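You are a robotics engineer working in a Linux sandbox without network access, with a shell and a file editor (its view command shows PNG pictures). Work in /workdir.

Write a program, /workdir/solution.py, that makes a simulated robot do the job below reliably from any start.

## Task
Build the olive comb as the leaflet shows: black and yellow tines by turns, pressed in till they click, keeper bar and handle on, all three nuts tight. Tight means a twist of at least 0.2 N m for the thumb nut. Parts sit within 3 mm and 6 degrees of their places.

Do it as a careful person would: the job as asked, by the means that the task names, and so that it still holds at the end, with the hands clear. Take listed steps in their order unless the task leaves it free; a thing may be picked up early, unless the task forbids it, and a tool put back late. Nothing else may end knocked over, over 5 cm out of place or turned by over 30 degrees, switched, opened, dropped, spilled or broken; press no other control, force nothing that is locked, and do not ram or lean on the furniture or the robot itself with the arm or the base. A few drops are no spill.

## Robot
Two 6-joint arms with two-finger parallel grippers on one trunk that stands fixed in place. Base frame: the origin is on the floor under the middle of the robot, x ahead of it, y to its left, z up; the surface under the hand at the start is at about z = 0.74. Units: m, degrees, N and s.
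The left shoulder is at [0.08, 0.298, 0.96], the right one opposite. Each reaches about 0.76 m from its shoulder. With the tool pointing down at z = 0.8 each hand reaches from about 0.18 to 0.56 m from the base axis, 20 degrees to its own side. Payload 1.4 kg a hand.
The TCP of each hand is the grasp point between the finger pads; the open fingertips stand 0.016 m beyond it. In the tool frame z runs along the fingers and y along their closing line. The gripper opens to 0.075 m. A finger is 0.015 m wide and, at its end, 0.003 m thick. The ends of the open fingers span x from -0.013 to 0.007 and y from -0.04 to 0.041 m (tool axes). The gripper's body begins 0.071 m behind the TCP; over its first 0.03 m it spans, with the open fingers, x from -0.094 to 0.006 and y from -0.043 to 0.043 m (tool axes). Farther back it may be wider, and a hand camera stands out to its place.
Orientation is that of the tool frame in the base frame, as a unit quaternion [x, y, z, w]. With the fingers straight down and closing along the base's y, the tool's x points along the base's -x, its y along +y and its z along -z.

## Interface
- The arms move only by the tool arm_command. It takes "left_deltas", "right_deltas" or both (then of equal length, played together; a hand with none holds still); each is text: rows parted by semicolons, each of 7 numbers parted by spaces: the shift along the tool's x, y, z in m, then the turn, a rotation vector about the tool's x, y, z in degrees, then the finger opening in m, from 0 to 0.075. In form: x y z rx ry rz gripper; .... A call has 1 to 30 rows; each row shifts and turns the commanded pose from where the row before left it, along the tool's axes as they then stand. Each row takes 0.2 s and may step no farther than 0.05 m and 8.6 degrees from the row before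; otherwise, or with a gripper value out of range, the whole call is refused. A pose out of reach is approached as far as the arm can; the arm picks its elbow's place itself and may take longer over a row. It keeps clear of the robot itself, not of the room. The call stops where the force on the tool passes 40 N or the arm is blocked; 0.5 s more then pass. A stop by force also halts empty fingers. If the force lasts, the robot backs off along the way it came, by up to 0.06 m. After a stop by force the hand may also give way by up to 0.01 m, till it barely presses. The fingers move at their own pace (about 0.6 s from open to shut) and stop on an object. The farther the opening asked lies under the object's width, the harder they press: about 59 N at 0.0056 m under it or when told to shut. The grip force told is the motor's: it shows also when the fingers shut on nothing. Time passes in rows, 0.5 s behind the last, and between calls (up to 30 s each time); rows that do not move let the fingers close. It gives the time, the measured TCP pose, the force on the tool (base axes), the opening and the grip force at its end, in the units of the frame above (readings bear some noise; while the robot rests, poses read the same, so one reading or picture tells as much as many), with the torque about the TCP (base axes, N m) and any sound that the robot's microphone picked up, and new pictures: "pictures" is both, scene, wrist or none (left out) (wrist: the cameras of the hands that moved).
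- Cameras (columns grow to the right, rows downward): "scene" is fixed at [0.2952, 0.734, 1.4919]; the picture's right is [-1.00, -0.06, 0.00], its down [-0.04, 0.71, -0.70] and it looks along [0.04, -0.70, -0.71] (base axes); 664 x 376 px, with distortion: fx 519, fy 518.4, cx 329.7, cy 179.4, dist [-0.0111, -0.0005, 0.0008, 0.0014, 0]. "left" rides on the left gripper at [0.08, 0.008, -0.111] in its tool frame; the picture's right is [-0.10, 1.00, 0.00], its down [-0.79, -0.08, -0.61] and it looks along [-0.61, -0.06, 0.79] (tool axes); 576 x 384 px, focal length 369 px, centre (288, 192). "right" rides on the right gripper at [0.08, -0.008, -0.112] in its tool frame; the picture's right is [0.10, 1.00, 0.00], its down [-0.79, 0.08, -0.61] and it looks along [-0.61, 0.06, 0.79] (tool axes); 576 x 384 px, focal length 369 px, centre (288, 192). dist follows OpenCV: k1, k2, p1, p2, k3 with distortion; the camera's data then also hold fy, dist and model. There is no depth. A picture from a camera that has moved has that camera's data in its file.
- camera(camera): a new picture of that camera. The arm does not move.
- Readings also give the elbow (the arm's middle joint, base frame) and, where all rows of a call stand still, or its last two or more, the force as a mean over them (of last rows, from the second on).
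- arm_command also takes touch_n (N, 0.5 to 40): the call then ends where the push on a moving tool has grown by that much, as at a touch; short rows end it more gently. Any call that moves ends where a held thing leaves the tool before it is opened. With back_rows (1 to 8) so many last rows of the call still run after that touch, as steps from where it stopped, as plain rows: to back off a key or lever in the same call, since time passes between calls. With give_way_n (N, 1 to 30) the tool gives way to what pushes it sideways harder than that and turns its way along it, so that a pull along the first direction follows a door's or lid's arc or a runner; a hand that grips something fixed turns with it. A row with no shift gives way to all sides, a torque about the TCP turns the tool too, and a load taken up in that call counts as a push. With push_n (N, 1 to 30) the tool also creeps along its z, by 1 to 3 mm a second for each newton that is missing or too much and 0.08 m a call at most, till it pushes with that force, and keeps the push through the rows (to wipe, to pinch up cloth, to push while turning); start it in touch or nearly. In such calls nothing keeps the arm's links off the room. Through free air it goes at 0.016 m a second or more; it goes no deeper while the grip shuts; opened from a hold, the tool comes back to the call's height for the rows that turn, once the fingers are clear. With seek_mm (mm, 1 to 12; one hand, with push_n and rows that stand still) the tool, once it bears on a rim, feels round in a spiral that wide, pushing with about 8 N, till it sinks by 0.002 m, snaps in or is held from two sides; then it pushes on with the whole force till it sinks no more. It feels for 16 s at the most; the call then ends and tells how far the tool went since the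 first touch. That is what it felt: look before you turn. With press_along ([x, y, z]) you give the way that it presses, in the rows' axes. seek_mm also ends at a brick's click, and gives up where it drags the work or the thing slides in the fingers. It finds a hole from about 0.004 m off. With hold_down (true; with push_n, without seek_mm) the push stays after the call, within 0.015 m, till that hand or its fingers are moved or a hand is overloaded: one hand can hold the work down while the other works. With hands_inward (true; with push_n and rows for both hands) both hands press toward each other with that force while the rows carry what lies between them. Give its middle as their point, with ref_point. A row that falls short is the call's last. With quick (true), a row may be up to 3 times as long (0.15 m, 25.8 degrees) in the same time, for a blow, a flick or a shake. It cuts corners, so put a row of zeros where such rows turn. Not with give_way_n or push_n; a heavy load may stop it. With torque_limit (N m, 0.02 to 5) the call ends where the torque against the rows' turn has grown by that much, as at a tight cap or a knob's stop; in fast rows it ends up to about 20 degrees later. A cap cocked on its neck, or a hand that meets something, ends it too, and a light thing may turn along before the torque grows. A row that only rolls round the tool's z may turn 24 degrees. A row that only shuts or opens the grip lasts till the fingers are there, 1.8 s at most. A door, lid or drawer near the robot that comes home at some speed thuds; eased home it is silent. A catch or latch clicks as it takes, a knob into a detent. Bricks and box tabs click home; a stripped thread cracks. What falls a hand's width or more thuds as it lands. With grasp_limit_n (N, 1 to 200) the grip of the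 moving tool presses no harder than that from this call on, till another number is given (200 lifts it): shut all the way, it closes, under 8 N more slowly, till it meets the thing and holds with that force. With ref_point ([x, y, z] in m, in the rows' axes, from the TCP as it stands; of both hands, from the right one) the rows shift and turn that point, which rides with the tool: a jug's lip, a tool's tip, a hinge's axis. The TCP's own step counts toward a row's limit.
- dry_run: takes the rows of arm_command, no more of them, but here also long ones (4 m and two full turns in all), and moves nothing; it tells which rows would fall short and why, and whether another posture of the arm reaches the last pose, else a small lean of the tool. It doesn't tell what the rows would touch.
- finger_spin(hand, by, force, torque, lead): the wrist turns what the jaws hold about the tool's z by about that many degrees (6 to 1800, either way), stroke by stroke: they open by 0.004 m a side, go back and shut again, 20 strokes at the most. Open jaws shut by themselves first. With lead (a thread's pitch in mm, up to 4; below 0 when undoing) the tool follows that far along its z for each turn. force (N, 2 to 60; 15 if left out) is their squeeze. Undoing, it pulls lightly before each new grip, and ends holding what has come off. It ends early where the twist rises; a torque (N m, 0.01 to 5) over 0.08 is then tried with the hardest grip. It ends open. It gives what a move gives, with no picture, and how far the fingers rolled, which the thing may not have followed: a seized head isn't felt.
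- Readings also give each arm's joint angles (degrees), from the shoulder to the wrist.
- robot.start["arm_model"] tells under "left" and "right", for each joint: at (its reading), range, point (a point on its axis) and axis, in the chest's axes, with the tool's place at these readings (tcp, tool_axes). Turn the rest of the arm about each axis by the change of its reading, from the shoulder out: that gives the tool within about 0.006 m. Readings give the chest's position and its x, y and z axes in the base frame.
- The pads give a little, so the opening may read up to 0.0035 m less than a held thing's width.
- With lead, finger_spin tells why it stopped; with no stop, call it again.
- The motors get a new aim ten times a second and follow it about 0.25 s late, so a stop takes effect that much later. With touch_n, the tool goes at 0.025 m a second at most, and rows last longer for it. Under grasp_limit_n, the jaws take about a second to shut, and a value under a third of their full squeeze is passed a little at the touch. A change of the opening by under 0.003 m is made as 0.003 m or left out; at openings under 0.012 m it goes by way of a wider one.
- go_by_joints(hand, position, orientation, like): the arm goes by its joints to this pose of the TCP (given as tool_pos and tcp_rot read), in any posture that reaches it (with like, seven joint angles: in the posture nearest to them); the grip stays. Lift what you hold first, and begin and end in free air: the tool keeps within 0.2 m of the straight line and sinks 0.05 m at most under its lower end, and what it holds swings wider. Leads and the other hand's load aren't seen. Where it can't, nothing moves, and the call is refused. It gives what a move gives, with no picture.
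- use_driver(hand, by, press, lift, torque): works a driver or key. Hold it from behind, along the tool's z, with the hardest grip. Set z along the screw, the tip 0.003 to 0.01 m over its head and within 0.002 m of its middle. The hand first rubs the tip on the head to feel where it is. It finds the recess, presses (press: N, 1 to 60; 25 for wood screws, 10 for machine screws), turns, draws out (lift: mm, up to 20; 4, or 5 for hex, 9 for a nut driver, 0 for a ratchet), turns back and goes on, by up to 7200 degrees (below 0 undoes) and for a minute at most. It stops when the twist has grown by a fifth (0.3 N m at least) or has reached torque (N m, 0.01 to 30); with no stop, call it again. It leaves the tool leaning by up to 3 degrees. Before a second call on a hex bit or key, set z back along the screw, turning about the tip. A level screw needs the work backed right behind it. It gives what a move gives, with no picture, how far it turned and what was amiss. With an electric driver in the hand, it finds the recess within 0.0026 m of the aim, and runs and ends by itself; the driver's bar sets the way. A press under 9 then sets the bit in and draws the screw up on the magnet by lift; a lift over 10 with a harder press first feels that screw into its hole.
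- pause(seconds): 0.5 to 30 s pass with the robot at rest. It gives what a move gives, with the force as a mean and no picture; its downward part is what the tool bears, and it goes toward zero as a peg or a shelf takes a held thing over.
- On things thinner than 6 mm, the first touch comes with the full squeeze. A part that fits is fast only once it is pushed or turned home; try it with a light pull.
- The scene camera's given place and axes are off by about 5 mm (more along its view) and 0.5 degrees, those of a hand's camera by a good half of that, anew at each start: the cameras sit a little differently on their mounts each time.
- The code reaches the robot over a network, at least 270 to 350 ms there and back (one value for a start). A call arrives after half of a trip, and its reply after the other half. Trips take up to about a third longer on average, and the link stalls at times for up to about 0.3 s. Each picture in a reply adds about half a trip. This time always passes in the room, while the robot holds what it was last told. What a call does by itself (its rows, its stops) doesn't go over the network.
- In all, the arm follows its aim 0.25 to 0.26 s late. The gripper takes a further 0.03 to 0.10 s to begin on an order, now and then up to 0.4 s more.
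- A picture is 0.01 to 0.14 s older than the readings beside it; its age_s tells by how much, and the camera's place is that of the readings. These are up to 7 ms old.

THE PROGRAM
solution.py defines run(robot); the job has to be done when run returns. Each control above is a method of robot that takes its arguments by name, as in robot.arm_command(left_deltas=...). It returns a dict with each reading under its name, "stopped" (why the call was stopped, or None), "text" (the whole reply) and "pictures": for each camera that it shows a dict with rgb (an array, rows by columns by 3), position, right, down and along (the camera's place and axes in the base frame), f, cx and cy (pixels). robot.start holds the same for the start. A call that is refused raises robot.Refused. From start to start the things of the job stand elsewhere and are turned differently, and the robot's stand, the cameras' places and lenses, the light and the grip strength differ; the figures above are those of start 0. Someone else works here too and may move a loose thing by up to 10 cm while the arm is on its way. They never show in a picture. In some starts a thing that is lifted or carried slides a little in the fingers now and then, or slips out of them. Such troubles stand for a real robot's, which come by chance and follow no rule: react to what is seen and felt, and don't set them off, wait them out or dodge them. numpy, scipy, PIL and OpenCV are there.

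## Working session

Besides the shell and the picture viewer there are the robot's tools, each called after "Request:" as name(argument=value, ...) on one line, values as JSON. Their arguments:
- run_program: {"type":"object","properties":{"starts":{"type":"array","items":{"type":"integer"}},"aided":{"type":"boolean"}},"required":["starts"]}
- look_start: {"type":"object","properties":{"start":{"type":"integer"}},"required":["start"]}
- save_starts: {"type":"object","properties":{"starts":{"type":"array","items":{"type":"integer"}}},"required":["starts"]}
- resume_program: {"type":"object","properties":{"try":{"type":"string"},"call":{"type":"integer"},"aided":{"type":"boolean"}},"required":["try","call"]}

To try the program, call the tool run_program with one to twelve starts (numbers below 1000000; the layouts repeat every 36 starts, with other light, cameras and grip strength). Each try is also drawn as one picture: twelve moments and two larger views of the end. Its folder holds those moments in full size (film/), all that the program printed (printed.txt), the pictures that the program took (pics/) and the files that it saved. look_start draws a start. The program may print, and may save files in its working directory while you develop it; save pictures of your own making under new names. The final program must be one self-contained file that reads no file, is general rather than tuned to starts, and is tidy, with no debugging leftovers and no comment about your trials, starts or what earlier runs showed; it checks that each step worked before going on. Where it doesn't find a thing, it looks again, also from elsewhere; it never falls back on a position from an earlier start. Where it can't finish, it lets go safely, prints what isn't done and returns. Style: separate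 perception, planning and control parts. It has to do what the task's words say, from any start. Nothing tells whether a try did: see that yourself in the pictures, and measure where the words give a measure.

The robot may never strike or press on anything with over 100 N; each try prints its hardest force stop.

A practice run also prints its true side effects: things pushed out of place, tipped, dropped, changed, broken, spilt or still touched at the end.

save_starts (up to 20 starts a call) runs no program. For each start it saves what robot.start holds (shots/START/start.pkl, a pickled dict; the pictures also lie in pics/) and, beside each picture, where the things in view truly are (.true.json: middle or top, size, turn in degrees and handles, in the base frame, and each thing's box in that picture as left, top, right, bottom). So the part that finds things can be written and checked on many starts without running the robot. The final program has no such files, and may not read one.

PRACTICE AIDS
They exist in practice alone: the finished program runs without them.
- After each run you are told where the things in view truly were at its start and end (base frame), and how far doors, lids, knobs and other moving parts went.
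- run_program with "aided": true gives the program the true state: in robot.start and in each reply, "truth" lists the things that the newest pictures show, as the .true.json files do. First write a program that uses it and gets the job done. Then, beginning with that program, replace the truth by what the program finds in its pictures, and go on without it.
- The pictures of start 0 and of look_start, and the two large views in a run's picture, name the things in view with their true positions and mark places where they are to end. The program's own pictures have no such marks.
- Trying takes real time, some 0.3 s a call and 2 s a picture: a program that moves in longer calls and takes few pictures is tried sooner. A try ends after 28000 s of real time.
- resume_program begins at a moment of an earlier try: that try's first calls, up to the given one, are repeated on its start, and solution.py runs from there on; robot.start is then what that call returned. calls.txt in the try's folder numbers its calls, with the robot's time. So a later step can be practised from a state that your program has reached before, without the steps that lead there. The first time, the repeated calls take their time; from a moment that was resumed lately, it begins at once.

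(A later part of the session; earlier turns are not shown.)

```bash
cd /workdir && cat src/e_grips.py
```

```text
# =============================================================================================
# Planning: grips
# =============================================================================================

TAKING, LEAVING = 16 * MM, 9 * MM       # how much wider than a thing the fingers open


@dataclass(frozen=True)
class Step:
    """A part and its seat in the head's frame."""
    name: str
    seat: np.ndarray
    rise: float         # how far above the seat it begins to engage
    enough: float       # nearer to the seat than this, it has found its way


class Grips:
    """The ways to hold a thing: tool poses in its frame, for each grip and each turn about its z
    that leaves the thing alike."""

    def __init__(self, shape, turns, grips):
        grips = [(tool, width, *rest) for tool, width, *rest in grips
                 if room(hand_shape(round((width + LEAVING) / MM)), tool, shape.cloud) > 2 * MM]
        self.turns = np.array([turn(z=2 * np.pi * i / turns) for i in range(turns)])
        tools, self.widths, self.costs, self.for_fitting = map(np.array, zip(*grips))
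        self.tools = self.turns @ tools[:, None]


def grips_at(points, width, depth, headings, leans, best_lean=0, cost=0.0, for_fitting=True):
    """Grips whose pads meet the thing beside a point, `depth` beyond the TCP (mm, degrees).

    Those that lean much serve only to fetch a thing from afar, and not to fit it.
    """
    return [(shift(*np.array(point) * MM) @ leaning(heading * DEG, lean * DEG)
             @ shift(z=-depth * MM), width * MM, cost + ((lean - best_lean) / 40)**2,
             for_fitting and lean - best_lean < 25)
            for point, heading, lean in grid(points, headings, leans)]


def tine_grips(height):
    """Grips for a tine that stands, and for one that has fallen."""
    fallen = [(0, 0, 32)]
    return (grips_at([(0, 0, height)], 9.4, 3, [0], (6, 14, 22, 30, 38, 46), 22)
            + grips_at(fallen, 9.4, 14.5, [0], (56, 125, 138), 90, 2)
            + grips_at(fallen, 9.4, 12.5, [0], (70, 90, 110), 90, 2)
            + grips_at(fallen, 9.4, 14.5, [0], (-42, -55), -60, 3)
            + grips_at(fallen, 9.4, 12.5, [0], (-70, -90), -90, 2))


LEANS = (-10, 0, 10, 20, 30, 40, 48)
BLOCKS = [(143, 0, 21), (-143, 0, 21)]
GRIPS = {name: Grips(SHAPES[name], turns, grips) for name, turns, grips in [
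    ("head", 1, grips_at([(0, -73, 10)], 32, 10.5, (90, -90), LEANS)
     + grips_at([(0, -80, 12.5)], 32, 13, [90], [53], cost=1)
     + grips_at(BLOCKS, 25, 10.5, (0, 180), LEANS, cost=6)
     + grips_at(BLOCKS, 31, 10.5, (90, -90), LEANS, cost=2)
     + grips_at([(0, 0, 18.5)], 18.2, 11.5, (0, 180), (-10, 0, 10, 20, 30))),
    ("bar", 2, grips_at([(0, 0, 6.5)], 24, 11.5, [0], (-6, 0, 6, 12))
     + grips_at([(0, 0, 6.5)], 24, 14, [0], (24, 36, 46))
     + grips_at([(-60, 0, 6.5), (60, 0, 6.5)], 24, 11.5, [0], (-10, 0, 10), 0, 4, False)
     + grips_at([(-120, 0, 6.5), (120, 0, 6.5)], 24, 11.5, [0], (-10, 0, 10), 0, 8, False)),
    ("handle", 1, grips_at([(0, 22, 13)], 26, 7, [90], (-10, 0, 10))
     + grips_at([(0, 22, 13)], 26, 7, [-90], (10, 20, 30), 15)
     + grips_at([(0, 22, 13), (0, -5, 13)], 26, 7, (90, -90), (-30, -20, *LEANS), 0, 0, False)),
    *[(name, 24, grips_at([(0, 0, 11.5)], 27, 9.5, [0], LEANS, 10)
       + grips_at([(0, 0, 12.5)], 27, 13, [0], [53], 10)) for name in NUTS],
    *[(name, 24, tine_grips(40 if colour == YELLOW else 56)) for name, colour in TINES.items()]]}
GRIPS["end"] = Grips(SHAPES["head"], 2,
                     grips_at([(143, 0, 33)], 41, 11.5, (0, 180), (-30, -20, *LEANS)))


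def crowding(name, place, points, wider):
    """What the nearness of points and table costs each way to hold a thing: [grip, turn]."""
    grips = GRIPS[name]
    points = points[length(points - place[:3, 3]) < 0.35]
    clear = np.zeros(grips.tools.shape[:2])
    for grip, tools in enumerate(place @ grips.tools):
        hand = hand_shape(round(grips.widths[grip] / MM), round(wider / MM))
        over_table = apply(tools, hand.corners)[..., 2].min(1) > TABLE_Z
        for index in np.flatnonzero(over_table & (abs(tools[:, 2, 1]) < 0.3)):
            clear[grip, index] = room(hand, tools[index], points)
    return np.where(clear > 2 * MM, 3 * ramp(clear, 10 * MM, 0)**2, np.inf)


def hold_costs(world, name, places, crowded, reserve, rise=0.0):
    """What it costs to hold a thing at these places and above them: [place, side, grip, turn]."""
    grips = GRIPS[name]
    costs = np.full((len(places), len(SIDES), *crowded.shape), np.inf, np.float32)
    free = np.isfinite(crowded) & (grips.for_fitting[:, None] | (rise == 0))
    tools = places[:, None] @ grips.tools[free]
    own = (crowded + grips.costs[:, None] / 2)[free]
    for index, side in enumerate(SIDES):
        costs[:, index, free] = own + np.max([effort(world, side, shift(z=z) @ tools, reserve)
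                                              for z in {0.0, rise}], 0)
    return costs


def costs_at(world, name, place, wider, rise=0.0):
    """What it costs to hold a thing at one place among the other things: [side, grip, turn]."""
    crowded = crowding(name, place, obstacles(moved(world, name, place), [name]), wider)
    return hold_costs(world, name, place[None], crowded, SCANT, rise)[0]


def cheapest(costs):
    """The index of the least cost, or None if all are infinite."""
    return np.unravel_index(costs.argmin(), costs.shape) if np.isfinite(costs).any() else None


def plan_grip(world, name, target, rise=0.0):
    """The (side, grip, turn) with which to take a thing that is to go to a target, or None."""
    leaving = costs_at(world, name, target, LEAVING, rise).min(-1, keepdims=True)
    return cheapest(costs_at(world, name, world.pose(name), TAKING) + leaving)


def can_take(world, name):
    return bool(cheapest(costs_at(world, name, world.pose(name), TAKING)))


STROKES = {8: 0.0, 6: 0.7, 4: 2.0}      # a stroke's length in turns of a nut's grips, and its cost
TURNING_HAND = np.array([point for point in grid(*[range(-120, 121, 15)] * 2, range(15, 240, 15))
                         if np.hypot(*point[:2]) <= min(30 + point[2], 120)]) * MM


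def stroke_costs(holding):
    """From the costs of holding a nut, those of turning it clockwise: [..., stroke]."""
    holding = holding + 25 * (1 + GRIPS[NUTS[0]].tools[..., 2, 2])    # a leaning hand feels less
    return np.stack([cost + np.max([np.roll(holding, i, -1) for i in range(count + 1)], 0)
                     for count, cost in STROKES.items()], -1)


def steadying_costs(world, seat, places, reserve, without=()):
    """What it costs the other hand to steady an end of the head at these places, while a nut is
    turned on a seat: [place, side that turns, grip, end]. Each hand keeps to its own side."""
    head = world.pose("head")
    points = np.vstack([obstacles(world, without), apply(head @ seat, TURNING_HAND)])
    costs = hold_costs(world, "end", places, crowding("end", head, points, 0), reserve)
    leftward = places[:, 1, :3] @ unit((GRIPS["end"].tools[0] - seat)[:, :3, 3]).T
    return np.where(np.stack([leftward, -leftward], 1)[:, :, None] > 0.35, costs, np.inf)[:, ::-1]


def plan_stroke(world, step):
    """The side, first hold and angle of a stroke that turns a nut, and where on the head the other
    hand has to be; or None."""
    head = world.pose("head")
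    steadying = steadying_costs(world, step.seat, head[None], SCANT)[0]
    choice = cheapest(stroke_costs(costs_at(world, step.name, head @ step.seat, LEAVING)
                                   + steadying.min((1, 2), keepdims=True)))
    if choice is None:
        return None
    side, grip, first, stroke = choice
    return (SIDES[side], GRIPS[step.name].tools[grip, first], list(STROKES)[stroke] * 15 * DEG,
            GRIPS["end"].tools[cheapest(steadying[side])])


# =============================================================================================
# Planning: places on the table
# =============================================================================================

FINGER_ROOM = 25 * MM
SETTING_DOWN = 6 * MM           # by which the head may miss its place


def moved(world, name, place, parent=None):
    """The world as it will be with a thing in another place."""
    then = world.fork()
    then.put(name, place, parent=parent)
    return then


def foreseen(world, station, steps):
    """The world as it will be with the head at a station and these steps done."""
    then = moved(world, "head", station)
    for step in steps:
        then.put(step.name, step.seat, parent="head")
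    return then


def footprint(name, place=np.eye(4)):
    return thinned(apply(place, SHAPES[name].cloud) * [1, 1, 0], 12 * MM)


def outline(world, name):
    """The footprint of a thing with all that is on it, in its frame."""
    return np.vstack([footprint(part, world.relative(part, name))
                      for part in world.family(name) if part in (name, "handle")])


def gaps(world, names, places, points):
    """How far, seen from above, points keep from these things at each of their places."""
    under = [footprint(name, world.pose(name)) for name in names if name in world.place]
    tree = cKDTree(np.vstack(under + [np.zeros((1, 3))])[:, :2])
    return tree.query(apply(places, points)[..., :2], distance_upper_bound=0.08)[0].min(-1)


def overhang(world, places, points):
    """How far points reach beyond what is known to be table, at each of their places."""
    spots = apply(places, points)[..., :2]
    return np.maximum(world.table[0] - spots, spots - world.table[1]).max((-1, -2))


def table_places(world, name, spacing, yaws):
    """Places all over the table at which a thing would be well supported."""
    xs, ys = (np.arange(low, high, spacing) for low, high in zip(*world.table))
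    places = on_table(*np.transpose(grid(xs, ys, yaws))) @ LYING[name]
    return places[overhang(world, places, 0.9 * footprint(name)) < 0]


def station_costs(world, places, steps, reserve):
    """The places at which the head could stand for these steps, and what each of them costs."""
    here = world.pose("head")
    later = foreseen(world, here, steps)

    def elsewhere():
        return (places != here).any((1, 2))

    costs = (4.0 * elsewhere() + 3 * length(places[:, :2, 3] - here[:2, 3])
             + 0.5 * abs(wrap(yaw_of(places) - yaw_of(here))))
    points = outline(later, "head")
    if later.parent["handle"] == "head":
        costs[overhang(world, places, apply(HANDLE_SEAT, np.array([[0, 20 * MM, 0]]))) > 0] = np.inf
    for name, least, enough in (("rack", 12 * MM, 40 * MM), ("leaflet", 20 * MM, 70 * MM)):
        gap = gaps(world, [name], places, points)
        costs += np.where(gap > least, 2 * ramp(gap, enough, least), np.inf)
    places, costs = places[np.isfinite(costs)], costs[np.isfinite(costs)]
    costs += 3 * ramp(overhang(world, places, np.zeros((1, 3))), -70 * MM, -15 * MM)**2
    for name in world.loose_parts():
        in_the_way = gaps(world, [name], places, points) < FINGER_ROOM
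        costs[in_the_way] += 1.5 if can_take(world, name) else np.inf

    def reserves():
        return reserve + SETTING_DOWN * elsewhere()[:, None]

    def off_head(then):
        return set(SHAPES) - set(then.family("head"))

    def holding(name, seat, then, rise):
        crowded = crowding(name, here @ seat, obstacles(then, off_head(then) | {name}), LEAVING)
        return hold_costs(world, name, places @ seat, crowded, reserves(), rise)

    def steadying(step):
        return steadying_costs(later, step.seat, places, reserves(), off_head(later)).min((2, 3)) / 4

    costs += sum(steadying(step).min(1) for step in steps if step.name in NUTS)
    for index in sorted(range(len(steps)), key=lambda i: GRIPS[steps[i].name].tools.size):
        step = steps[index]
        best = np.argsort(costs)[:min(np.isfinite(costs).sum(),
                                      2000000 // GRIPS[step.name].tools.size)]
        places, costs = places[best], costs[best]
        then = foreseen(world, here, steps[:index])
        held = holding(step.name, step.seat, then, step.rise)
        if step.name in NUTS:
            held = stroke_costs(held).min(-1) + steadying(step)[..., None, None]
        if world.parent[step.name] == "rack":
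            taken = costs_at(world, step.name, world.pose(step.name), TAKING)
            held = (held + taken.min(-1, keepdims=True)) / 3
        costs = costs + held.min((1, 2, 3))
    taken = costs_at(world, "head", here, TAKING)
    moving = (holding("head", np.eye(4), world, 0.0) + taken).min((1, 2, 3))
    costs = costs + elsewhere() * np.minimum(moving / 2, 6)
    return places[np.isfinite(costs)], costs[np.isfinite(costs)]


def stations(world, steps):
    """Places for the head, each with the first steps that it is good for; the best come first."""
    places = np.concatenate([world.pose("head")[None],
                             table_places(world, "head", 20 * MM, np.arange(0, 360, 10) * DEG)])
    breaks = [i for i, step in enumerate(steps) if step.name in ("bar", "handle") and i > 0]
    counts = sorted({len(steps), *breaks}, reverse=True)
    for reserve, count in dict.fromkeys(grid((AMPLE, SCANT), counts) + grid((AMPLE, SCANT), [1])):
        good, costs = station_costs(world, places, steps[:count], reserve)
        for index in np.argsort(costs)[[i for i in (0, 1, 3, 8, 20, 50) if i < len(costs)]]:
            yield good[index], steps[:count]


def halts(world, then, name, onward):
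    """Free places to which a thing can go now, and from which it can go on later.

    `then` is the later world, and `onward` what each side and grip will cost at the far end.
    """
    yaws = [0] if name in NUTS else np.arange(0, 360, 20) * DEG
    places = table_places(world, name, 25 * MM, yaws)
    others = set(SHAPES) - set(world.family(name))
    points = SHAPES[name].cloud[::5] if name in TINES else outline(world, name)
    gap = np.min([gaps(state, others, places, points) for state in (world, then)], 0)
    places, gap = places[gap > FINGER_ROOM], gap[gap > FINGER_ROOM]
    alone = crowding(name, on_table(0, 0, 0) @ LYING[name], np.zeros((1, 3)), TAKING)
    there = hold_costs(world, name, places, alone, AMPLE).min(-1)
    taken = costs_at(world, name, world.pose(name), TAKING).min(-1)
    costs = ((there + taken).min((1, 2)) + (there + onward).min((1, 2))
             + 2 * ramp(gap, 80 * MM, 0) + length(places[:, :3, 3] - world.pose(name)[:3, 3]))
    for _ in range(12):
        if not np.isfinite(costs).any():
            break
        place = places[costs.argmin()]
        costs[length(places[:, :3, 3] - place[:3, 3]) < 40 * MM] += 1
        later = costs_at(then, name, place, TAKING).min(-1) + onward
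        if cheapest(later) and plan_grip(world, name, place):
            yield place


def touches(name, way):
    """The ways to slide a thing: where to touch, from under its middle, the hold and the opening.

    The fingertips go behind it. A nut may lie too far off for that, but is light enough to go
    along under the flat of a finger, with the hand on its side to keep its camera off the table.
    """
    if name in NUTS:
        return [(shift(z=SHAPES[name].corners[:, 2].max()),
                 leaning(0, 76 * DEG) @ turn(z=roll * np.pi / 2)
                 @ shift(2 * MM, roll * (OPEN / 2 + 4 * MM), -8 * MM), OPEN) for roll in (1, -1)]
    return [(shift(*(-way * behind * MM), 7 * MM), leaning(0, lean * DEG) @ shift(z=-16 * MM),
             40 * MM) for lean, behind in grid((0, 20, -20, 35, 48), (26, 36, 48))]


def plan_slide(world, name):
    """The side, hold, opening and shift that slide a thing to where it can be gripped, or None."""
    place, others = world.pose(name), set(SHAPES) - {name}
    side, around = nearer_side(place[:3, 3]), obstacles(world, [name])
    way = unit(np.array([0.45, ARM_BASE[side][1, 3]]) - place[:2, 3])
    slides = [shift(*(way * (far + 20) * MM)) for far in (20, 45, 70)
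              if can_take(moved(world, name, shift(*(way * far * MM)) @ place), name)]
    if not slides or gaps(world, others, slides[0] @ place, footprint(name)) < 8 * MM:
        return None
    for aside, (touch, hold, opening) in grid((0, 12, -12, 25, -25), touches(name, way)):
        tool = shift(*place[:3, 3]) @ touch @ turn(z=bearing(side, place[:3, 3]) + aside * DEG) @ hold
        tools, hand = np.array([tool, slides[0] @ tool]), hand_shape(round(opening / MM))
        if (in_reach(world, side, tools, SCANT).all()
                and all(room(hand, tool, around) > 8 * MM for tool in tools)
                and (name in NUTS or room(hand, tool, obstacles(world, others)) > 5 * MM)):
            return side, inverse(place) @ tool, opening, slides[0]
    return None


def plan_clearing(world, name):
    """The (thing, place) move that lets a hand get at a thing behind it, or None."""
    def gets_at(then):
        return can_take(then, name) or plan_slide(then, name)

    for other in [*world.loose_parts(), "head"]:
        if other != name and gets_at(moved(world, other, np.eye(4))):
            for place in halts(world, world, other, 0.0):
                if gets_at(moved(world, other, place)):
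                    return other, place
    return None


def plan_arrangement(world, steps):
    """The (thing, place) moves that bring the first steps within reach, and how many of them."""
    for station, served in stations(world, steps):
        moves = moves_for(world.fork(), station, served)
        if moves is not None:
            return moves, len(served)
    raise Trouble(f"the {steps[0].name} cannot be brought to its place")


def moves_for(world, station, steps):
    """The moves that take the head to a station and have the parts at hand there, or None."""
    moves, names = [], [step.name for step in steps]
    for name in dict.fromkeys([names[0], *world.loose_parts()]):
        index = names.index(name) if name in names else len(names)
        then, onward = foreseen(world, station, steps[:index]), 0.0
        if name in names:
            seat = station @ steps[index].seat
            onward = costs_at(then, name, seat, LEAVING, steps[index].rise).min(-1)
            if not cheapest(onward) or (name in NUTS and not plan_stroke(then, steps[index])):
                return None
        if world.parent[name] == "head":
            continue
        place = world.pose(name)
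        at_hand = name not in names or cheapest(costs_at(then, name, place, TAKING).min(-1) + onward)
        if at_hand and gaps(then, then.family("head"), place, SHAPES[name].cloud) > 15 * MM:
            continue
        moves.append((name, next(halts(world, then, name, onward), None)))
        if moves[-1][1] is None:
            return None
        world.put(*moves[-1])
    if (station == world.pose("head")).all():
        return moves
    if not plan_grip(world, "head", station):
        onward = costs_at(world, "head", station, LEAVING).min(-1)
        moves.append(("head", next(halts(world, world, "head", onward), None)))
        if moves[-1][1] is None:
            return None
    return moves + [("head", station)]


def leaflet_steps(world):
    """The parts in the leaflet's order. Of like parts, the one nearest the head comes first."""
    def nearest_first(names):
        return sorted(names, key=lambda name: length(world.relative(name, "head")[:3, 3]))

    def onto(name, stud):
        return Step(name, shift(stud.x, stud.y, stud.seat), stud.top - stud.seat, 10 * MM)

    steps = [Step(name, shift(x, 0, SOCKET_TOP), TINE_PEG, 6.5 * MM)
             for colour, sockets in ((YELLOW, SOCKET_X[1::2]), (BLACK, SOCKET_X[::2]))
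             for name, x in zip(nearest_first(t for t in TINES if TINES[t] == colour), sockets)]
    nuts = nearest_first(NUTS)
    bar = Step("bar", BAR_SEAT, SOCKET_TOP + TINE_HEIGHT[BLACK] - BAR_SEAT[2, 3], 9 * MM)
    handle = Step("handle", HANDLE_SEAT, HANDLE_STUD.top - 7 * MM, 5.5 * MM)
    return [*steps, bar, *map(onto, nuts, BAR_STUDS), handle, onto(nuts[-1], HANDLE_STUD)]
```

```bash
cd /workdir && cat src/g_job.py
```

```text
# =============================================================================================
# Job: looking for things
# =============================================================================================

SEARCH_SPOTS = np.array(level([(0.3, -0.28), (0.5, -0.45), (0.5, -0.12), (0.3, 0.28), (0.5, 0.4),
                               (0.5, 0.12), (0.3, 0), (0.68, -0.25), (0.3, -0.55)], TABLE_Z))
BACK_OF_TABLE = np.array(level([(0.8, -0.15), (0.8, 0.2)], TABLE_Z + 0.1))


class Lookout:
    """Moves the cameras to find things."""

    def __init__(self, world, arms):
        self.world, self.arms = world, arms

    def survey(self, start):
        """Find all things, and what the cameras and the arms' readings are off by."""
        world, arms = self.world, self.arms
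        world.start_over()
        for side in SIDES:
            over_table = shift(0.35, ARM_BASE[side][1, 3], 0.97) @ leaning(0, 0)
            arms.travel(side, over_table, alone=False)
            world.mount[side] = fit_mount(side, [(arms.view(side), world.gap[side])])
            arms.park(side)
        for name in ("head", "bar", "handle", "rack", *NUTS):
            world.put(name, np.eye(4))
        for colour, slots in RACK_SLOTS.items():
            for tine, slot in zip((t for t in TINES if TINES[t] == colour), slots):
                world.put(tine, slot, spread(0.2, 0.1, 0.5, 0), "rack")
        scenes = [arms.view("scene"), arms.view("scene", start)]
        world.put("head", [*candidates(world, scenes, "head", WORK_AREA), on_table(0.4, 0, 0)][0])
        find_leaflet(world, scenes)
        self.find("head", scenes, "right")
        self.calibrate("right", "head", (50, -50))
        right = self.overviews(SEARCH_SPOTS[:3])
        for name in (*NUTS, "handle", "bar"):
            self.find(name, scenes[:1] + right, "right")
        left = self.overviews(SEARCH_SPOTS[3:5])
        self.find("rack", scenes[:1] + left, "left")
        self.calibrate("left", "rack", (50, -50))
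        self.link_arms()
        if not find_leaflet(world, scenes):
            find_leaflet(world, self.overviews(BACK_OF_TABLE))
        find_table(world, scenes[:1] + right + left)

    def overviews(self, spots):
        return list(filter(None, [self.view_of(spot, 0.42) for spot in spots]))

    def calibrate(self, side, name, rolls):
        """Look at a thing from several sides, which shows what the arm's readings are off by."""
        for roll in rolls:
            self.spot(side, name, self.world.pose(name), 0.3, roll * DEG)

    def link_arms(self):
        """Let the arms look at the head by turns, which ties together what the two of them see."""
        world, head = self.world, self.world.pose("head")
        view = self.view_of(head[:3, 3], 0.3, "left")
        if not (view and recognise(world, view, "head", head, unmoved=True)):
            raise Lost("head")
        self.calibrate("left", "head", [-50])
        view = self.view_of(head[:3, 3], 0.3, "right")
        if not (view and track(world, view, "head")):
            raise Lost("head")

    def view_of(self, point, distance, side=None, roll=0.0):
        """A view of a point from a hand's camera, or None."""
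        side = side or next(filter(self.world.held, SIDES), nearer_side(point))
        tool = viewpoint(self.world, side, point, distance, roll)
        if tool is None:
            return None
        self.arms.travel(side, tool)
        return self.arms.view(side)

    def spot(self, side, name, middle, distance, roll=0.0):
        """A view towards a pose in which a thing was made out, or None."""
        world, view = self.world, self.view_of(middle[:3, 3], distance, side, roll)
        if view and (track(world, view, name) or recognise(world, view, name, world.pose(name))):
            return view
        return None

    def searching_views(self, first):
        yield first
        for side in itertools.filterfalse(self.world.held, SIDES):
            self.arms.park(side)
        yield [self.arms.view("scene")]
        for spot in SEARCH_SPOTS:
            yield [self.view_of(spot, 0.4, roll=25 * DEG)]

    def find(self, name, first, side=None):
        """Search for a thing in some first views and then all over, and make sure from near."""
        for views in self.searching_views(first):
            for place in candidates(self.world, filter(None, views), name, WORK_AREA)[:2]:
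                near = self.view_of(place[:3, 3], 0.32, side)
                if near and recognise(self.world, near, name, place):
                    return
        raise Lost(name)

    def find_again(self, name, side=None):
        world, before = self.world, self.world.pose(name)
        view = self.view_of(before[:3, 3], 0.36, side)
        if not (view and (recognise(world, view, name, before) or track(world, view, name))):
            self.find(name, [view], side)

    def review(self, side, point):
        """Make sure that no loose part has been moved from round about a point."""
        view = self.view_of(point, 0.33, side)
        for name in self.world.loose_parts() if view else ():
            if track(self.world, view, name) is False:
                raise Lost(name)

    def glance(self, side, name):
        """Look at a thing, and at what the hand holds, from where the hand is.

        Tells whether the thing showed well.
        """
        view = self.arms.view(side)
        if self.world.held(side):
            track(self.world, view, self.world.held(side))
        before = self.world.pose(name)
        seen = track(self.world, view, name)
        if seen is False or displacement(name, before, self.world.pose(name)) > 14 * MM:
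            raise Lost(name)
        return seen

    def make_sure(self, side, name):
        """Glance at a thing; if that leaves doubt, look at it from a better place."""
        before = self.world.pose(name)
        if not self.glance(side, name):
            self.find_again(name, side)
            if displacement(name, before, self.world.pose(name)) > 14 * MM:
                raise Lost(name)

    def sits(self, side, step):
        """Whether a part shows on its seat."""
        for roll in (0, 50 * DEG, -50 * DEG):
            view = self.spot(side, "head", self.world.pose(step.name), 0.24, roll)
            height = view and height_over_seat(self.world, view, step.name, step.seat)
            if height is not None and height < 3 * MM:
                return True
        return False


# =============================================================================================
# Job: handling things
# =============================================================================================

CARRY_Z = TABLE_Z + 15 * MM
HOVER = 5 * MM
FEELING = [shift(radius * MM * np.cos(2.4 * i), radius * MM * np.sin(2.4 * i))
           for i, radius in enumerate([0, 0, 0, *np.linspace(0.8, 2.6, 9)])]
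STIRRING = [shift(radius * MM * np.cos(4.5 * radius), radius * MM * np.sin(4.5 * radius))
            for radius in 4 * np.sqrt(np.linspace(0, 1, 30))]
LIGHT_PUSH = 4


class Hands:
    """Takes things, one at a time, and puts them where they should go."""

    def __init__(self, world, arms, lookout):
        self.world, self.arms, self.lookout = world, arms, lookout
        self.side, self.grip, self.origin = "left", None, None
        self.intent = np.eye(4)     # the tool pose that the last move was for

    @property
    def load(self):
        return self.world.held(self.side)

    @property
    def leading_point(self):
        """The point of the load that has to find its seat, in the tool's frame."""
        return (self.world.place[self.load] @ shift(y=HANDLE_HOLE * (self.load == "handle")))[:3, 3]

    def reach_for(self, side, name, hold, opening, back, alone=True):
        """Bring the open fingers round a thing, guided by the hand's camera."""
        world, arms, base = self.world, self.arms, self.world.parent[name] or name
        self.intent = world.pose(name) @ hold
        least = TABLE_Z if length(arms.miss(side, world.pose(name))) < 50 * MM else TRAVEL_Z
        arms.travel(side, stand_off(world, side, world.pose(name) @ hold, back), least, alone)
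        self.lookout.make_sure(side, base)
        self.side, arms.opening[side] = side, opening
        arms.travel(side, world.pose(name) @ hold, TABLE_Z, alone)
        if base != "head":
            self.lookout.glance(side, base)
        if length(arms.miss(side, world.pose(name) @ hold) * [1, 1, 0.7]) > 7 * MM:
            raise Lost(base)
        arms.settle(side, world.pose(name) @ hold, 1.2 * MM)

    def take(self, name, choice):
        """Grip a thing as planned."""
        world, arms, grips = self.world, self.arms, GRIPS[name]
        side, grip, turned = SIDES[choice[0]], choice[1], grips.turns[choice[2]]
        hold, width, base = grips.tools[grip, 0], grips.widths[grip], world.parent[name] or name
        self.reach_for(side, name, turned @ hold, width + TAKING, 70 * MM)
        arms.set_fingers(side, 0)
        world.jostle(base, TOUCHED)
        if abs(world.gap[side] - width + MM) > 3 * MM:
            arms.set_fingers(side, width + TAKING)
            raise Lost(base)
        self.grip, self.origin = grip, (world.parent[name], world.place[name])
        world.put(name, world.pose(name) @ turned)
        world.clasp(name, side, hold, GRIPPED)

    def best_turn(self, place, rise):
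        """Of the turns that leave the load alike, the one that suits the hand at a place."""
        costs = costs_at(self.world, self.load, place, LEAVING, rise)
        choice = cheapest(costs[SIDES.index(self.side), self.grip])
        if not choice:
            raise Trouble(f"the place of the {self.load} is out of reach")
        return GRIPS[self.load].turns[choice]

    def set_down(self, place):
        """Lay the load on the table."""
        tool = place @ self.best_turn(place, 0.0) @ inverse(self.world.place[self.load])
        self.arms.travel(self.side, shift(z=HOVER) @ tool, CARRY_Z)
        self.arms.glide(self.side, shift(z=-MM) @ tool, 6 * MM, free=False)
        self.let_go(None, place)

    def insert(self, base, seat, rise, enough):
        """Let the load down onto its seat on another thing, feeling round till it sinks enough."""
        world, arms, side, name = self.world, self.arms, self.side, self.load
        seat = seat @ self.best_turn(world.pose(base) @ seat, rise)

        def tool(height):
            return shift(z=height) @ world.pose(base) @ seat @ inverse(world.place[name])

        def sink(aside):
            """Lower the load till it meets something; returns how far above its seat that is."""
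            for height in [*np.arange(rise - 10 * MM, 8 * MM, -22 * MM), -MM]:
                if arms.miss(side, tool(0))[2] > height:
                    arms.glide(side, aside @ tool(height), 6 * MM, free=False)
                if arms.miss(side, tool(0))[2] > height + 5 * MM:
                    break
            return arms.miss(side, tool(0))[2]

        self.intent = tool(0)
        for count, aside in enumerate(FEELING):
            if count % 4 == 0:
                offsets = (25 * MM, 45 * MM) if name == "bar" else (55 * MM, 0)
                arms.travel(side, stand_off(world, side, tool(rise + HOVER), *offsets), CARRY_Z)
                self.lookout.make_sure(side, base)
                arms.travel(side, tool(rise + HOVER), CARRY_Z)
                arms.settle(side, tool(rise + HOVER), 2 * MM, self.leading_point)
            self.lookout.glance(side, base)
            arms.settle(side, aside @ tool(rise + HOVER), 0.8 * MM, self.leading_point)
            above = sink(aside)
            if above > enough and name == "handle":
                arms.bear_down(side, STIRRING @ tool(above), world.pose(side)[:3, 3], LIGHT_PUSH)
                world.jostle(base, 2 * TOUCHED)
                above = sink(aside)
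            if above < enough:
                return
            world.jostle(base, TOUCHED / 2)
            arms.glide(side, aside @ tool(rise + HOVER))
        raise Trouble(f"the {name} does not go onto its seat")

    def let_go(self, base, place):
        """Open the fingers, and note where the load now is."""
        world, name = self.world, self.load
        world.put(name, place, SEATED if base else np.zeros(6), base)
        world.jostle(base or name, TOUCHED if base else NUDGED)
        self.arms.set_fingers(self.side, GRIPS[name].widths[self.grip] + LEAVING)

    def put_back(self):
        base, place = self.origin
        if base:
            self.insert(base, place, TINE_PEG, 5 * MM)
            self.let_go(base, place)
        else:
            self.set_down(place)

    def move(self, name, place):
        """Take a thing to another place on the table."""
        choice = plan_grip(self.world, name, place)
        if not choice:
            raise Trouble(f"the {name} cannot be moved")
        self.lookout.review(SIDES[choice[0]], place[:3, 3])
        self.take(name, choice)
        self.set_down(place)
        self.lookout.find_again(name, self.side)

    def slide(self, name, side, hold, opening, way):
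        """Touch a thing, and take it along the table."""
        world, arms = self.world, self.arms
        self.reach_for(side, name, shift(z=HOVER) @ hold, opening, 50 * MM)
        start = world.pose(name)
        tools = between(start, way @ start, np.linspace(-0.35, 1.2, 20).clip(0, 1)) @ hold
        push = LIGHT_PUSH * (name in NUTS) * ramp(np.arange(len(tools)), -1, 2)
        arms.glide(side, tools[0], free=False)
        arms.bear_down(side, tools, start[:3, 3], push)
        arms.glide(side, shift(z=HOVER) @ tools[-1])
        world.place[name] = way @ start
        world.jostle(name, NUDGED)
        self.lookout.find_again(name, side)

    def bring_within_reach(self, name):
        """If no hand can grip a loose part, slide it, or take away what lies before it."""
        for _ in range(3):
            if can_take(self.world, name):
                break
            if sliding := plan_slide(self.world, name):
                self.slide(name, *sliding)
            elif clearing := plan_clearing(self.world, name):
                self.move(*clearing)


# =============================================================================================
# Job: turning a nut
# =============================================================================================

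THREAD = 6.5 * MM       # a nut rests on its stud this far above its seat, till it is turned
SNUG = 0.15             # N m by which the twist grows when a nut has come down
TIGHT = 0.32            # N m as they are read, which is with the wrist's friction
WRINGS = 3              # at first much of the twist can be mere rubbing, so one is not enough
HOLD_DOWN = 10          # N that keep the comb from swerving under the hand that wrings


class NutRunner:
    """Runs a nut down its stud, stroke by stroke, and tightens it."""

    def __init__(self, hands, step):
        self.world, self.arms, self.hands, self.step = hands.world, hands.arms, hands, step
        self.side = self.hold = self.span = None
        self.twists = []        # what the nut has borne since it became snug

    @property
    def nut(self):
        return self.world.pose(self.step.name)

    @property
    def height(self):
        return self.world.place[self.step.name][2, 3] - self.step.seat[2, 3]

    def tools(self, angles):
        return np.array([self.nut @ turn(z=-angle) @ self.hold for angle in angles])

    def bear(self, angles, forces, **options):
        return self.arms.bear_down(self.side, self.tools(angles), self.nut[:3, 3], forces, **options)

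    def aim(self):
        """Put one hand's open fingers astride an end of the comb, and the other's round the nut."""
        world, hands, name = self.world, self.hands, self.step.name
        plan = plan_stroke(world, self.step)
        if not plan:
            raise Trouble(f"the {name} cannot be turned where it is")
        self.side, self.hold, self.span, post = plan

        def off_post():
            return length(self.arms.miss(OTHER[self.side], world.pose("head") @ post))

        if off_post() > 12 * MM:
            hands.reach_for(OTHER[self.side], "head", post, GRIPS["end"].widths[0], 70 * MM)
        hands.reach_for(self.side, name, self.hold, NUT_WIDTH + LEAVING, 55 * MM, alone=False)
        if off_post() > 18 * MM:
            raise Lost("head")

    def grip(self, squeeze):
        self.arms.set_fingers(self.side, 0, squeeze)
        if abs(self.world.gap[self.side] - NUT_WIDTH + MM) > 3 * MM:
            self.arms.set_fingers(self.side, NUT_WIDTH + LEAVING)
            raise Lost("head")

    def angle(self):
        return -yaw_of(inverse(self.nut) @ self.world.pose(self.side) @ inverse(self.hold))

    def release(self, drift):
        """Let go of the nut, and note how far it has gone down and the head may have turned."""
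        world, name = self.world, self.step.name
        sunk = min(PITCH * self.angle() / (2 * np.pi), self.height)
        self.arms.set_fingers(self.side, NUT_WIDTH + LEAVING)
        world.place[name] = shift(z=-sunk) @ world.place[name]
        world.loosen_about("head", self.nut, spread(1.5, 0, 0, drift))

    def stroke(self):
        """Grip the nut, turn it and let it go. Tells whether it became snug."""
        self.grip(FULL_GRIP if self.height < 1.4 * PITCH else 15)
        free = self.bear(np.arange(self.span, DEG, -15 * DEG)[::-1], 0, torque_limit=SNUG)
        snug = "torque" in (self.arms.reply["stopped"] or "")
        self.release(0.6 if free else 3)
        if not free and not snug:
            raise Trouble(f"the {self.side} arm was stopped as it turned the {self.step.name}")
        return snug

    def run_down(self):
        turned = 0.0
        for strokes in itertools.count():
            if strokes % 4 == 0:
                self.aim()
            else:
                back = self.tools(np.arange(0, self.span - DEG, 15 * DEG)[::-1])
                self.arms.follow(self.side, self.world.joints_for(self.side, back)[0], quick=True)
            if self.stroke():
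                return
            turned += self.span
            if turned / (2 * np.pi) > 1.6 * THREAD / PITCH:
                raise Trouble(f"the {self.step.name} does not take the thread")

    def wring(self):
        """Turn the snug nut on with the hardest grip. Returns the twist that it bears."""
        self.aim()
        self.grip(FULL_GRIP)
        angles = np.arange(-10, 61, 5).clip(0, 45) * DEG
        self.bear(angles, HOLD_DOWN * ramp(np.arange(len(angles)), -1, 2))
        twist = self.arms.twist(self.side, self.nut[:3, 3])
        self.bear([self.angle() - 4 * DEG] * 3, np.linspace(HOLD_DOWN, 0, 3))
        self.release(4)
        return twist

    def tighten(self):
        for _ in range(2 * WRINGS + 1):
            if len(self.twists) >= WRINGS and self.twists[-1] >= TIGHT:
                return
            if not self.twists:
                self.run_down()
            twist = self.wring()
            self.twists = [*self.twists, twist] if twist > SNUG else []
        raise Trouble(f"the {self.step.name} does not get tight")


# =============================================================================================
# Job: the steps
# =============================================================================================

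SURVEYS, TRIES = 3, 12


class Job:
    def __init__(self, robot):
        self.start = robot.start
        self.world = World(robot.start["pictures"]["scene"])
        self.arms = Arms(robot, self.world)
        self.lookout = Lookout(self.world, self.arms)
        self.hands = Hands(self.world, self.arms, self.lookout)
        self.steps, self.runners = None, {}
        self.arranged = 0       # the number of next steps for which the things are well placed

    def build(self):
        self.look_round()
        while self.steps:
            self.persist(self.steps[0])
            self.steps.pop(0)

    def look_round(self):
        for _ in range(SURVEYS):
            try:
                self.lookout.survey(self.start)
                self.steps = leaflet_steps(self.world)
                return
            except Trouble as new:
                trouble = new
        raise trouble

    def persist(self, step):
        """Do a step; after trouble, set right what can be set right and go on with it."""
        trouble = None
        for _ in range(TRIES):
            try:
                if isinstance(trouble, Lost):
                    self.lookout.find_again(trouble.name)
                elif trouble and self.hands.load:
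                    self.hands.put_back()
                return self.do(step)
            except Trouble as new:
                trouble, self.arranged = new, 0
                self.world.mishaps.append(self.hands.intent)
        raise trouble

    def arrange(self):
        for name in self.world.loose_parts():
            self.hands.bring_within_reach(name)
        moves, served = plan_arrangement(self.world, self.steps)
        for name, place in moves:
            self.hands.move(name, place)
        self.arranged = served

    def do(self, step):
        if self.arranged <= 0 and not self.hands.load:
            self.arrange()
        if self.world.parent[step.name] != "head":
            self.fit(step)
        if step.name in NUTS:
            self.runners.setdefault(step.name, NutRunner(self.hands, step)).tighten()
            self.arranged = 0       # the head has crept while the nut was turned
        if step.name not in TINES and not self.lookout.sits(self.hands.side, step):
            raise Trouble(f"the {step.name} does not sit on its seat")
        self.arranged -= 1

    def fit(self, step):
        world, arms, hands, name = self.world, self.arms, self.hands, step.name
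        if hands.load not in (None, name):
            hands.put_back()
        if not hands.load:
            choice = plan_grip(world, name, world.pose("head") @ step.seat, step.rise)
            if not choice:
                raise Trouble(f"the {name} or its seat is out of reach")
            hands.take(name, choice)
        clicks = arms.clicks
        hands.insert("head", step.seat, step.rise, step.enough)
        for force in (22, 29, 36) if name in TINES else ():
            if arms.clicks == clicks:
                arms.press(hands.side, world.pose(name)[:3, 3], force)
        if name in TINES and arms.clicks == clicks:
            raise Trouble(f"the {name} does not click")
        hands.let_go("head", shift(z=THREAD * (name in NUTS)) @ step.seat)

    def withdraw(self):
        """Let go of what is still held, and take the hands clear."""
        with contextlib.suppress(Trouble):
            if self.hands.load:
                self.hands.put_back()
        for side in SIDES:
            with contextlib.suppress(Trouble):
                if self.world.held(side):
                    self.arms.touch_down(side)
                    self.hands.let_go(None, self.world.pose(self.hands.load))
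                self.arms.park(side)


def run(robot):
    job = Job(robot)
    try:
        job.build()
    except (Trouble, robot.Refused) as trouble:
        undone = ", ".join(step.name for step in job.steps) if job.steps else "the whole comb"
        print(f"Stopped because {trouble}. Not done: {undone}.")
    job.withdraw()
```

```bash
cd /workdir && cat build.py dev/rec.py dev/x4.py dev/ed.py dev/tr.sh dev/lg.sh
```

```text
# build.py [final | devmain [run snaplabel]]
import glob,sys,pickle,zlib,base64
s=''.join(open(f).read() for f in sorted(glob.glob('/workdir/src/*.py'))).rstrip()+'\n'
open('/workdir/dev/sol.py','w').write(s)
if len(sys.argv)>1:
    if sys.argv[1]!='final':
        snap=label=None;n=0
        if len(sys.argv)>2:
            label=sys.argv[3];n,b=pickle.load(open(glob.glob(f'/workdir/runs/{sys.argv[2]}/snaps.pkl')[0],'rb'))[label];snap=base64.b64encode(b).decode();print('resume at call',n)
        s+=open('/workdir/dev/rec.py').read()+open(f'/workdir/dev/{sys.argv[1]}.py').read()+f'\nSNAP_LABEL={label!r}\nSNAP={snap!r}\nSNAP_BASE={n}\n'
    compile(s,'s','exec')
    open('/workdir/solution.py','w').write(s)

# ---------------- dev only
import pickle, time as _time, traceback, base64, zlib
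np.set_printoptions(precision=2, suppress=True, linewidth=200)
_OUT = []
import sys as _sys, types as _types
_m = _sys.modules['solx'] = _types.ModuleType('solx')
for _c in (Lead, Step): _c.__module__ = 'solx'; setattr(_m, _c.__name__, _c)
_REC = None
def say(*a):
    _OUT.append('[%d %.0f] ' % (len(_REC.log) - 1, _REC.t) + ' '.join(('%.2f' % x) if isinstance(x, float) else str(x) for x in a))
class Rec:
    def __init__(s, robot):
        global _REC
        _REC = s
        s.robot = robot; s.start = robot.start; s.Refused = robot.Refused; s.log = [('start', {}, robot.start)]; s.t = robot.start.get('time', 0); s.snaps = {}; s.job = None; s.t0 = _time.time()
    def __getattr__(s, name):
        def f(**kw):
            r = getattr(s.robot, name)(**kw)
            k = dict(r); s.t = r.get('time', s.t)
            if r.get('pictures'):
                k['pictures'] = {c: {**p, 'rgb': None} for c, p in r['pictures'].items()}
                if s.job: k['world'] = zlib.compress(pickle.dumps(s.job.world.__dict__), 1)
            if s.job: k['aim_before'] = dict(s.job.arms.aim)
            k['real'] = _time.time() - s.t0
            s.log.append((name, kw, k))
            extra = [l for l in r['text'].split('\n') if 'out of reach' in l or not l.startswith(('time', 'left', 'right', 'chest', 'stops so', 'stopped'))]
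            if name != 'camera' and (extra or r.get('stopped')): say('  TEXT', r.get('stopped') or '', '|'.join(extra)[:300])
            return r
        return f
    def snap(s, label):
        j = s.job
        s.snaps[label] = (len(s.log) - 1 + SNAP_BASE * (s.start['time'] > 0), zlib.compress(pickle.dumps((j.world.__dict__, {k: v for k, v in j.arms.__dict__.items() if k not in ('robot', 'world', 'reply')}, {k: v for k, v in j.__dict__.items() if k not in ('arms', 'world', 'lookout', 'hands', 'start')}, {k: v for k, v in j.hands.__dict__.items() if k not in ('arms', 'world', 'lookout')})), 1))
        say('SNAP', label)
    def save(s):
        say('real time', _time.time() - s.t0, 'cpu', _time.process_time(), 'pictures', sum(len(r.get('pictures') or ()) for _, _, r in s.log))
        pickle.dump(s.log, open('log.pkl', 'wb')); pickle.dump(s.snaps, open('snaps.pkl', 'wb')); open('out.txt', 'w').write('\n'.join(_OUT) + '\n')
_fitted = fitted
_M = []
def fitted(*a, **k):
    t, m = _fitted(*a, **k); _M.append('%d/%d' % (m.shown, m.expected)); return t, m
def _seeing(f):
    def g(world, view, name, *a, **k):
        before = world.place[name]; _M.clear()
        tool = world.pose(view.camera)
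        ok = f(world, view, name, *a, **k); d = inverse(before) @ world.place[name]
        say('  ' + f.__name__, view.camera, name, ok, *_M, (d[:3, 3] / MM).round(1), (rotation_vector(d) / DEG).round(1), 'arm', ((world.pose(view.camera) - tool)[:3, 3] / MM).round(1))
        return ok
    return g
track, recognise = _seeing(track), _seeing(recognise)
def _moving(f):
    def g(self, side, goal, *a, **k):
        r = f(self, side, goal, *a, **k)
        say('   ', f.__name__, side[0], (goal[:3, 3] / MM).round(), 'lean %d' % round(np.arccos(-goal[2, 2]) / DEG), 'miss', (self.miss(side, goal) / MM).round(1), 'bias', (self.lead[side].terms[:, 0] / DEG).round(1), self.lead[side].terms[:, 1].round(1), 'F', self.reply[side + '_contact_force'], 'gap %.1f' % (self.world.gap[side] / MM))
        return r
    return g
Arms.travel, Arms.glide = _moving(Arms.travel), _moving(Arms.glide)
def _short(x):
    if isinstance(x, np.ndarray): return '(%.3f %.3f %d)' % (x[0, 3], x[1, 3], yaw_of(x) / DEG) if x.shape == (4, 4) else str(x.round(3)) if x.size < 7 else 'arr%d' % len(x)
    if isinstance(x, Step): return x.name
    if isinstance(x, View): return 'v'
    if isinstance(x, (tuple, list)): return '(' + ' '.join(map(_short, x)) + ')'
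    return '%.4f' % x if isinstance(x, float) else str(x)[:30]
def _traced(f):
    def g(self, *a, **k):
        say('>', f.__name__, *map(_short, a))
        r = f(self, *a, **k)
        if r is not None: say('<', f.__name__, _short(r))
        return r
    return g
for _c, _names in ((Hands, 'take insert set_down let_go move put_back slide'), (NutRunner, 'wring run_down'), (Lookout, 'survey find_again find sits review'), (Arms, 'press twist')):
    for _n in _names.split():
        if hasattr(_c, _n): setattr(_c, _n, _traced(getattr(_c, _n)))
_hos = height_over_seat
def height_over_seat(world, view, name, seat):
    _M.clear(); h = _hos(world, view, name, seat); say('  HEIGHT', name, h and float(h / MM), *_M, truth(name[:3], world.pose(name)[:3, 3])); return h
_pa = plan_arrangement
def plan_arrangement(world, steps):
    t = _time.process_time(); m = _pa(world, steps); say('  PLAN', _short(m[::-1]), 'cpu', _time.process_time() - t); return m
_do = Job.do
def _do2(self, step):
    try: return _do(self, step)
    except Trouble as t:
        say('TROUBLE', t, [f.name for f in traceback.extract_tb(t.__traceback__) if f.name != 'g'][2:]); _REC.snap('trouble%d' % (len(_REC.log) - 1)); raise
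Job.do = _do2
def truth(name, near=None):
    for _, _, r in _REC.log[::-1]:
        if r.get('pictures'):
            ts = [t for t in r.get('truth') or [] if name in t['name']]
            if near is not None: ts = sorted(ts, key=lambda t: length(np.array(t['centre']) - near))[:1]
            return [(t['centre'], t['yaw'], t['tilt']) for t in ts]
def run(robot):
    rec = Rec(robot)
    try:
        resumed = robot.start.get('time', 1) > 0
        if resumed:
            first = robot.start if 'left_tool_pos' in robot.start else robot.pause(seconds=0.5)
            rec.start = {**first, 'pictures': {'scene': dict(right=[1, 0, 0], down=[0, 1, 0], along=[0, 0, 1], position=[0, 0, 0])}}
        job = rec.job = Job(rec)
        if SNAP and resumed:
            w, a, j, h = pickle.loads(zlib.decompress(base64.b64decode(SNAP)))
            job.world.__dict__.update(w); job.arms.__dict__.update(a); job.__dict__.update(j); job.hands.__dict__.update(h)
        main(job, rec, SNAP_LABEL if resumed else None)
    except Exception:
        say(traceback.format_exc()); print(_OUT[-1][-200:])
    finally:
        rec.save()
def main(job, rec, label):
    w, a = job.world, job.arms
    if not label:
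        job.look_round(); rec.snap('surveyed')
    try:
        while job.steps:
            rec.snap(job.steps[0].name)
            job.persist(job.steps[0]); job.steps.pop(0)
        print('done')
    except Trouble as t: print('GAVE UP', t); say('GAVE UP', t)
    job.withdraw()
def sub(f,a,b):
    import glob
    f=f if '/' in f else glob.glob(f'/workdir/src/{f}_*.py')[0]
    s=open(f).read(); assert s.count(a)==1,(f,s.count(a),a); open(f,'w').write(s.replace(a,b,1))
def cut(f,a,z,b):
    "replace from a up to (not including) z"
    import glob
    f=f if '/' in f else glob.glob(f'/workdir/src/{f}_*.py')[0]
    s=open(f).read(); assert s.count(a)==1,(f,s.count(a),a); i=s.index(a); j=s.index(z,i+len(a)) if z else len(s); open(f,'w').write(s[:i]+b+s[j:])
#!/bin/bash
# tr.sh RUNPREFIX : troubles per start
for d in /workdir/runs/$1*; do echo "== $(basename $d)"; awk '/SNAP [a-z]/ && !/SNAP trouble/ {s=$4" "$5" "$6} /TROUBLE|GAVE|Error/ {print s": "$0}' $d/out.txt | sed "s/TROUBLE the //; s/is not where it was/LOST/; s/'//g" | cut -c1-170; done
#!/bin/bash
# lg.sh RUN from to : log lines between calls
awk -v a=$2 -v b=$3 '{n=substr($1,2)+0} n>=a && n<=b' /workdir/runs/$1/out.txt | sed 's/bias.*F/F/; s/  */ /g' | cut -c1-${4:-170}
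```

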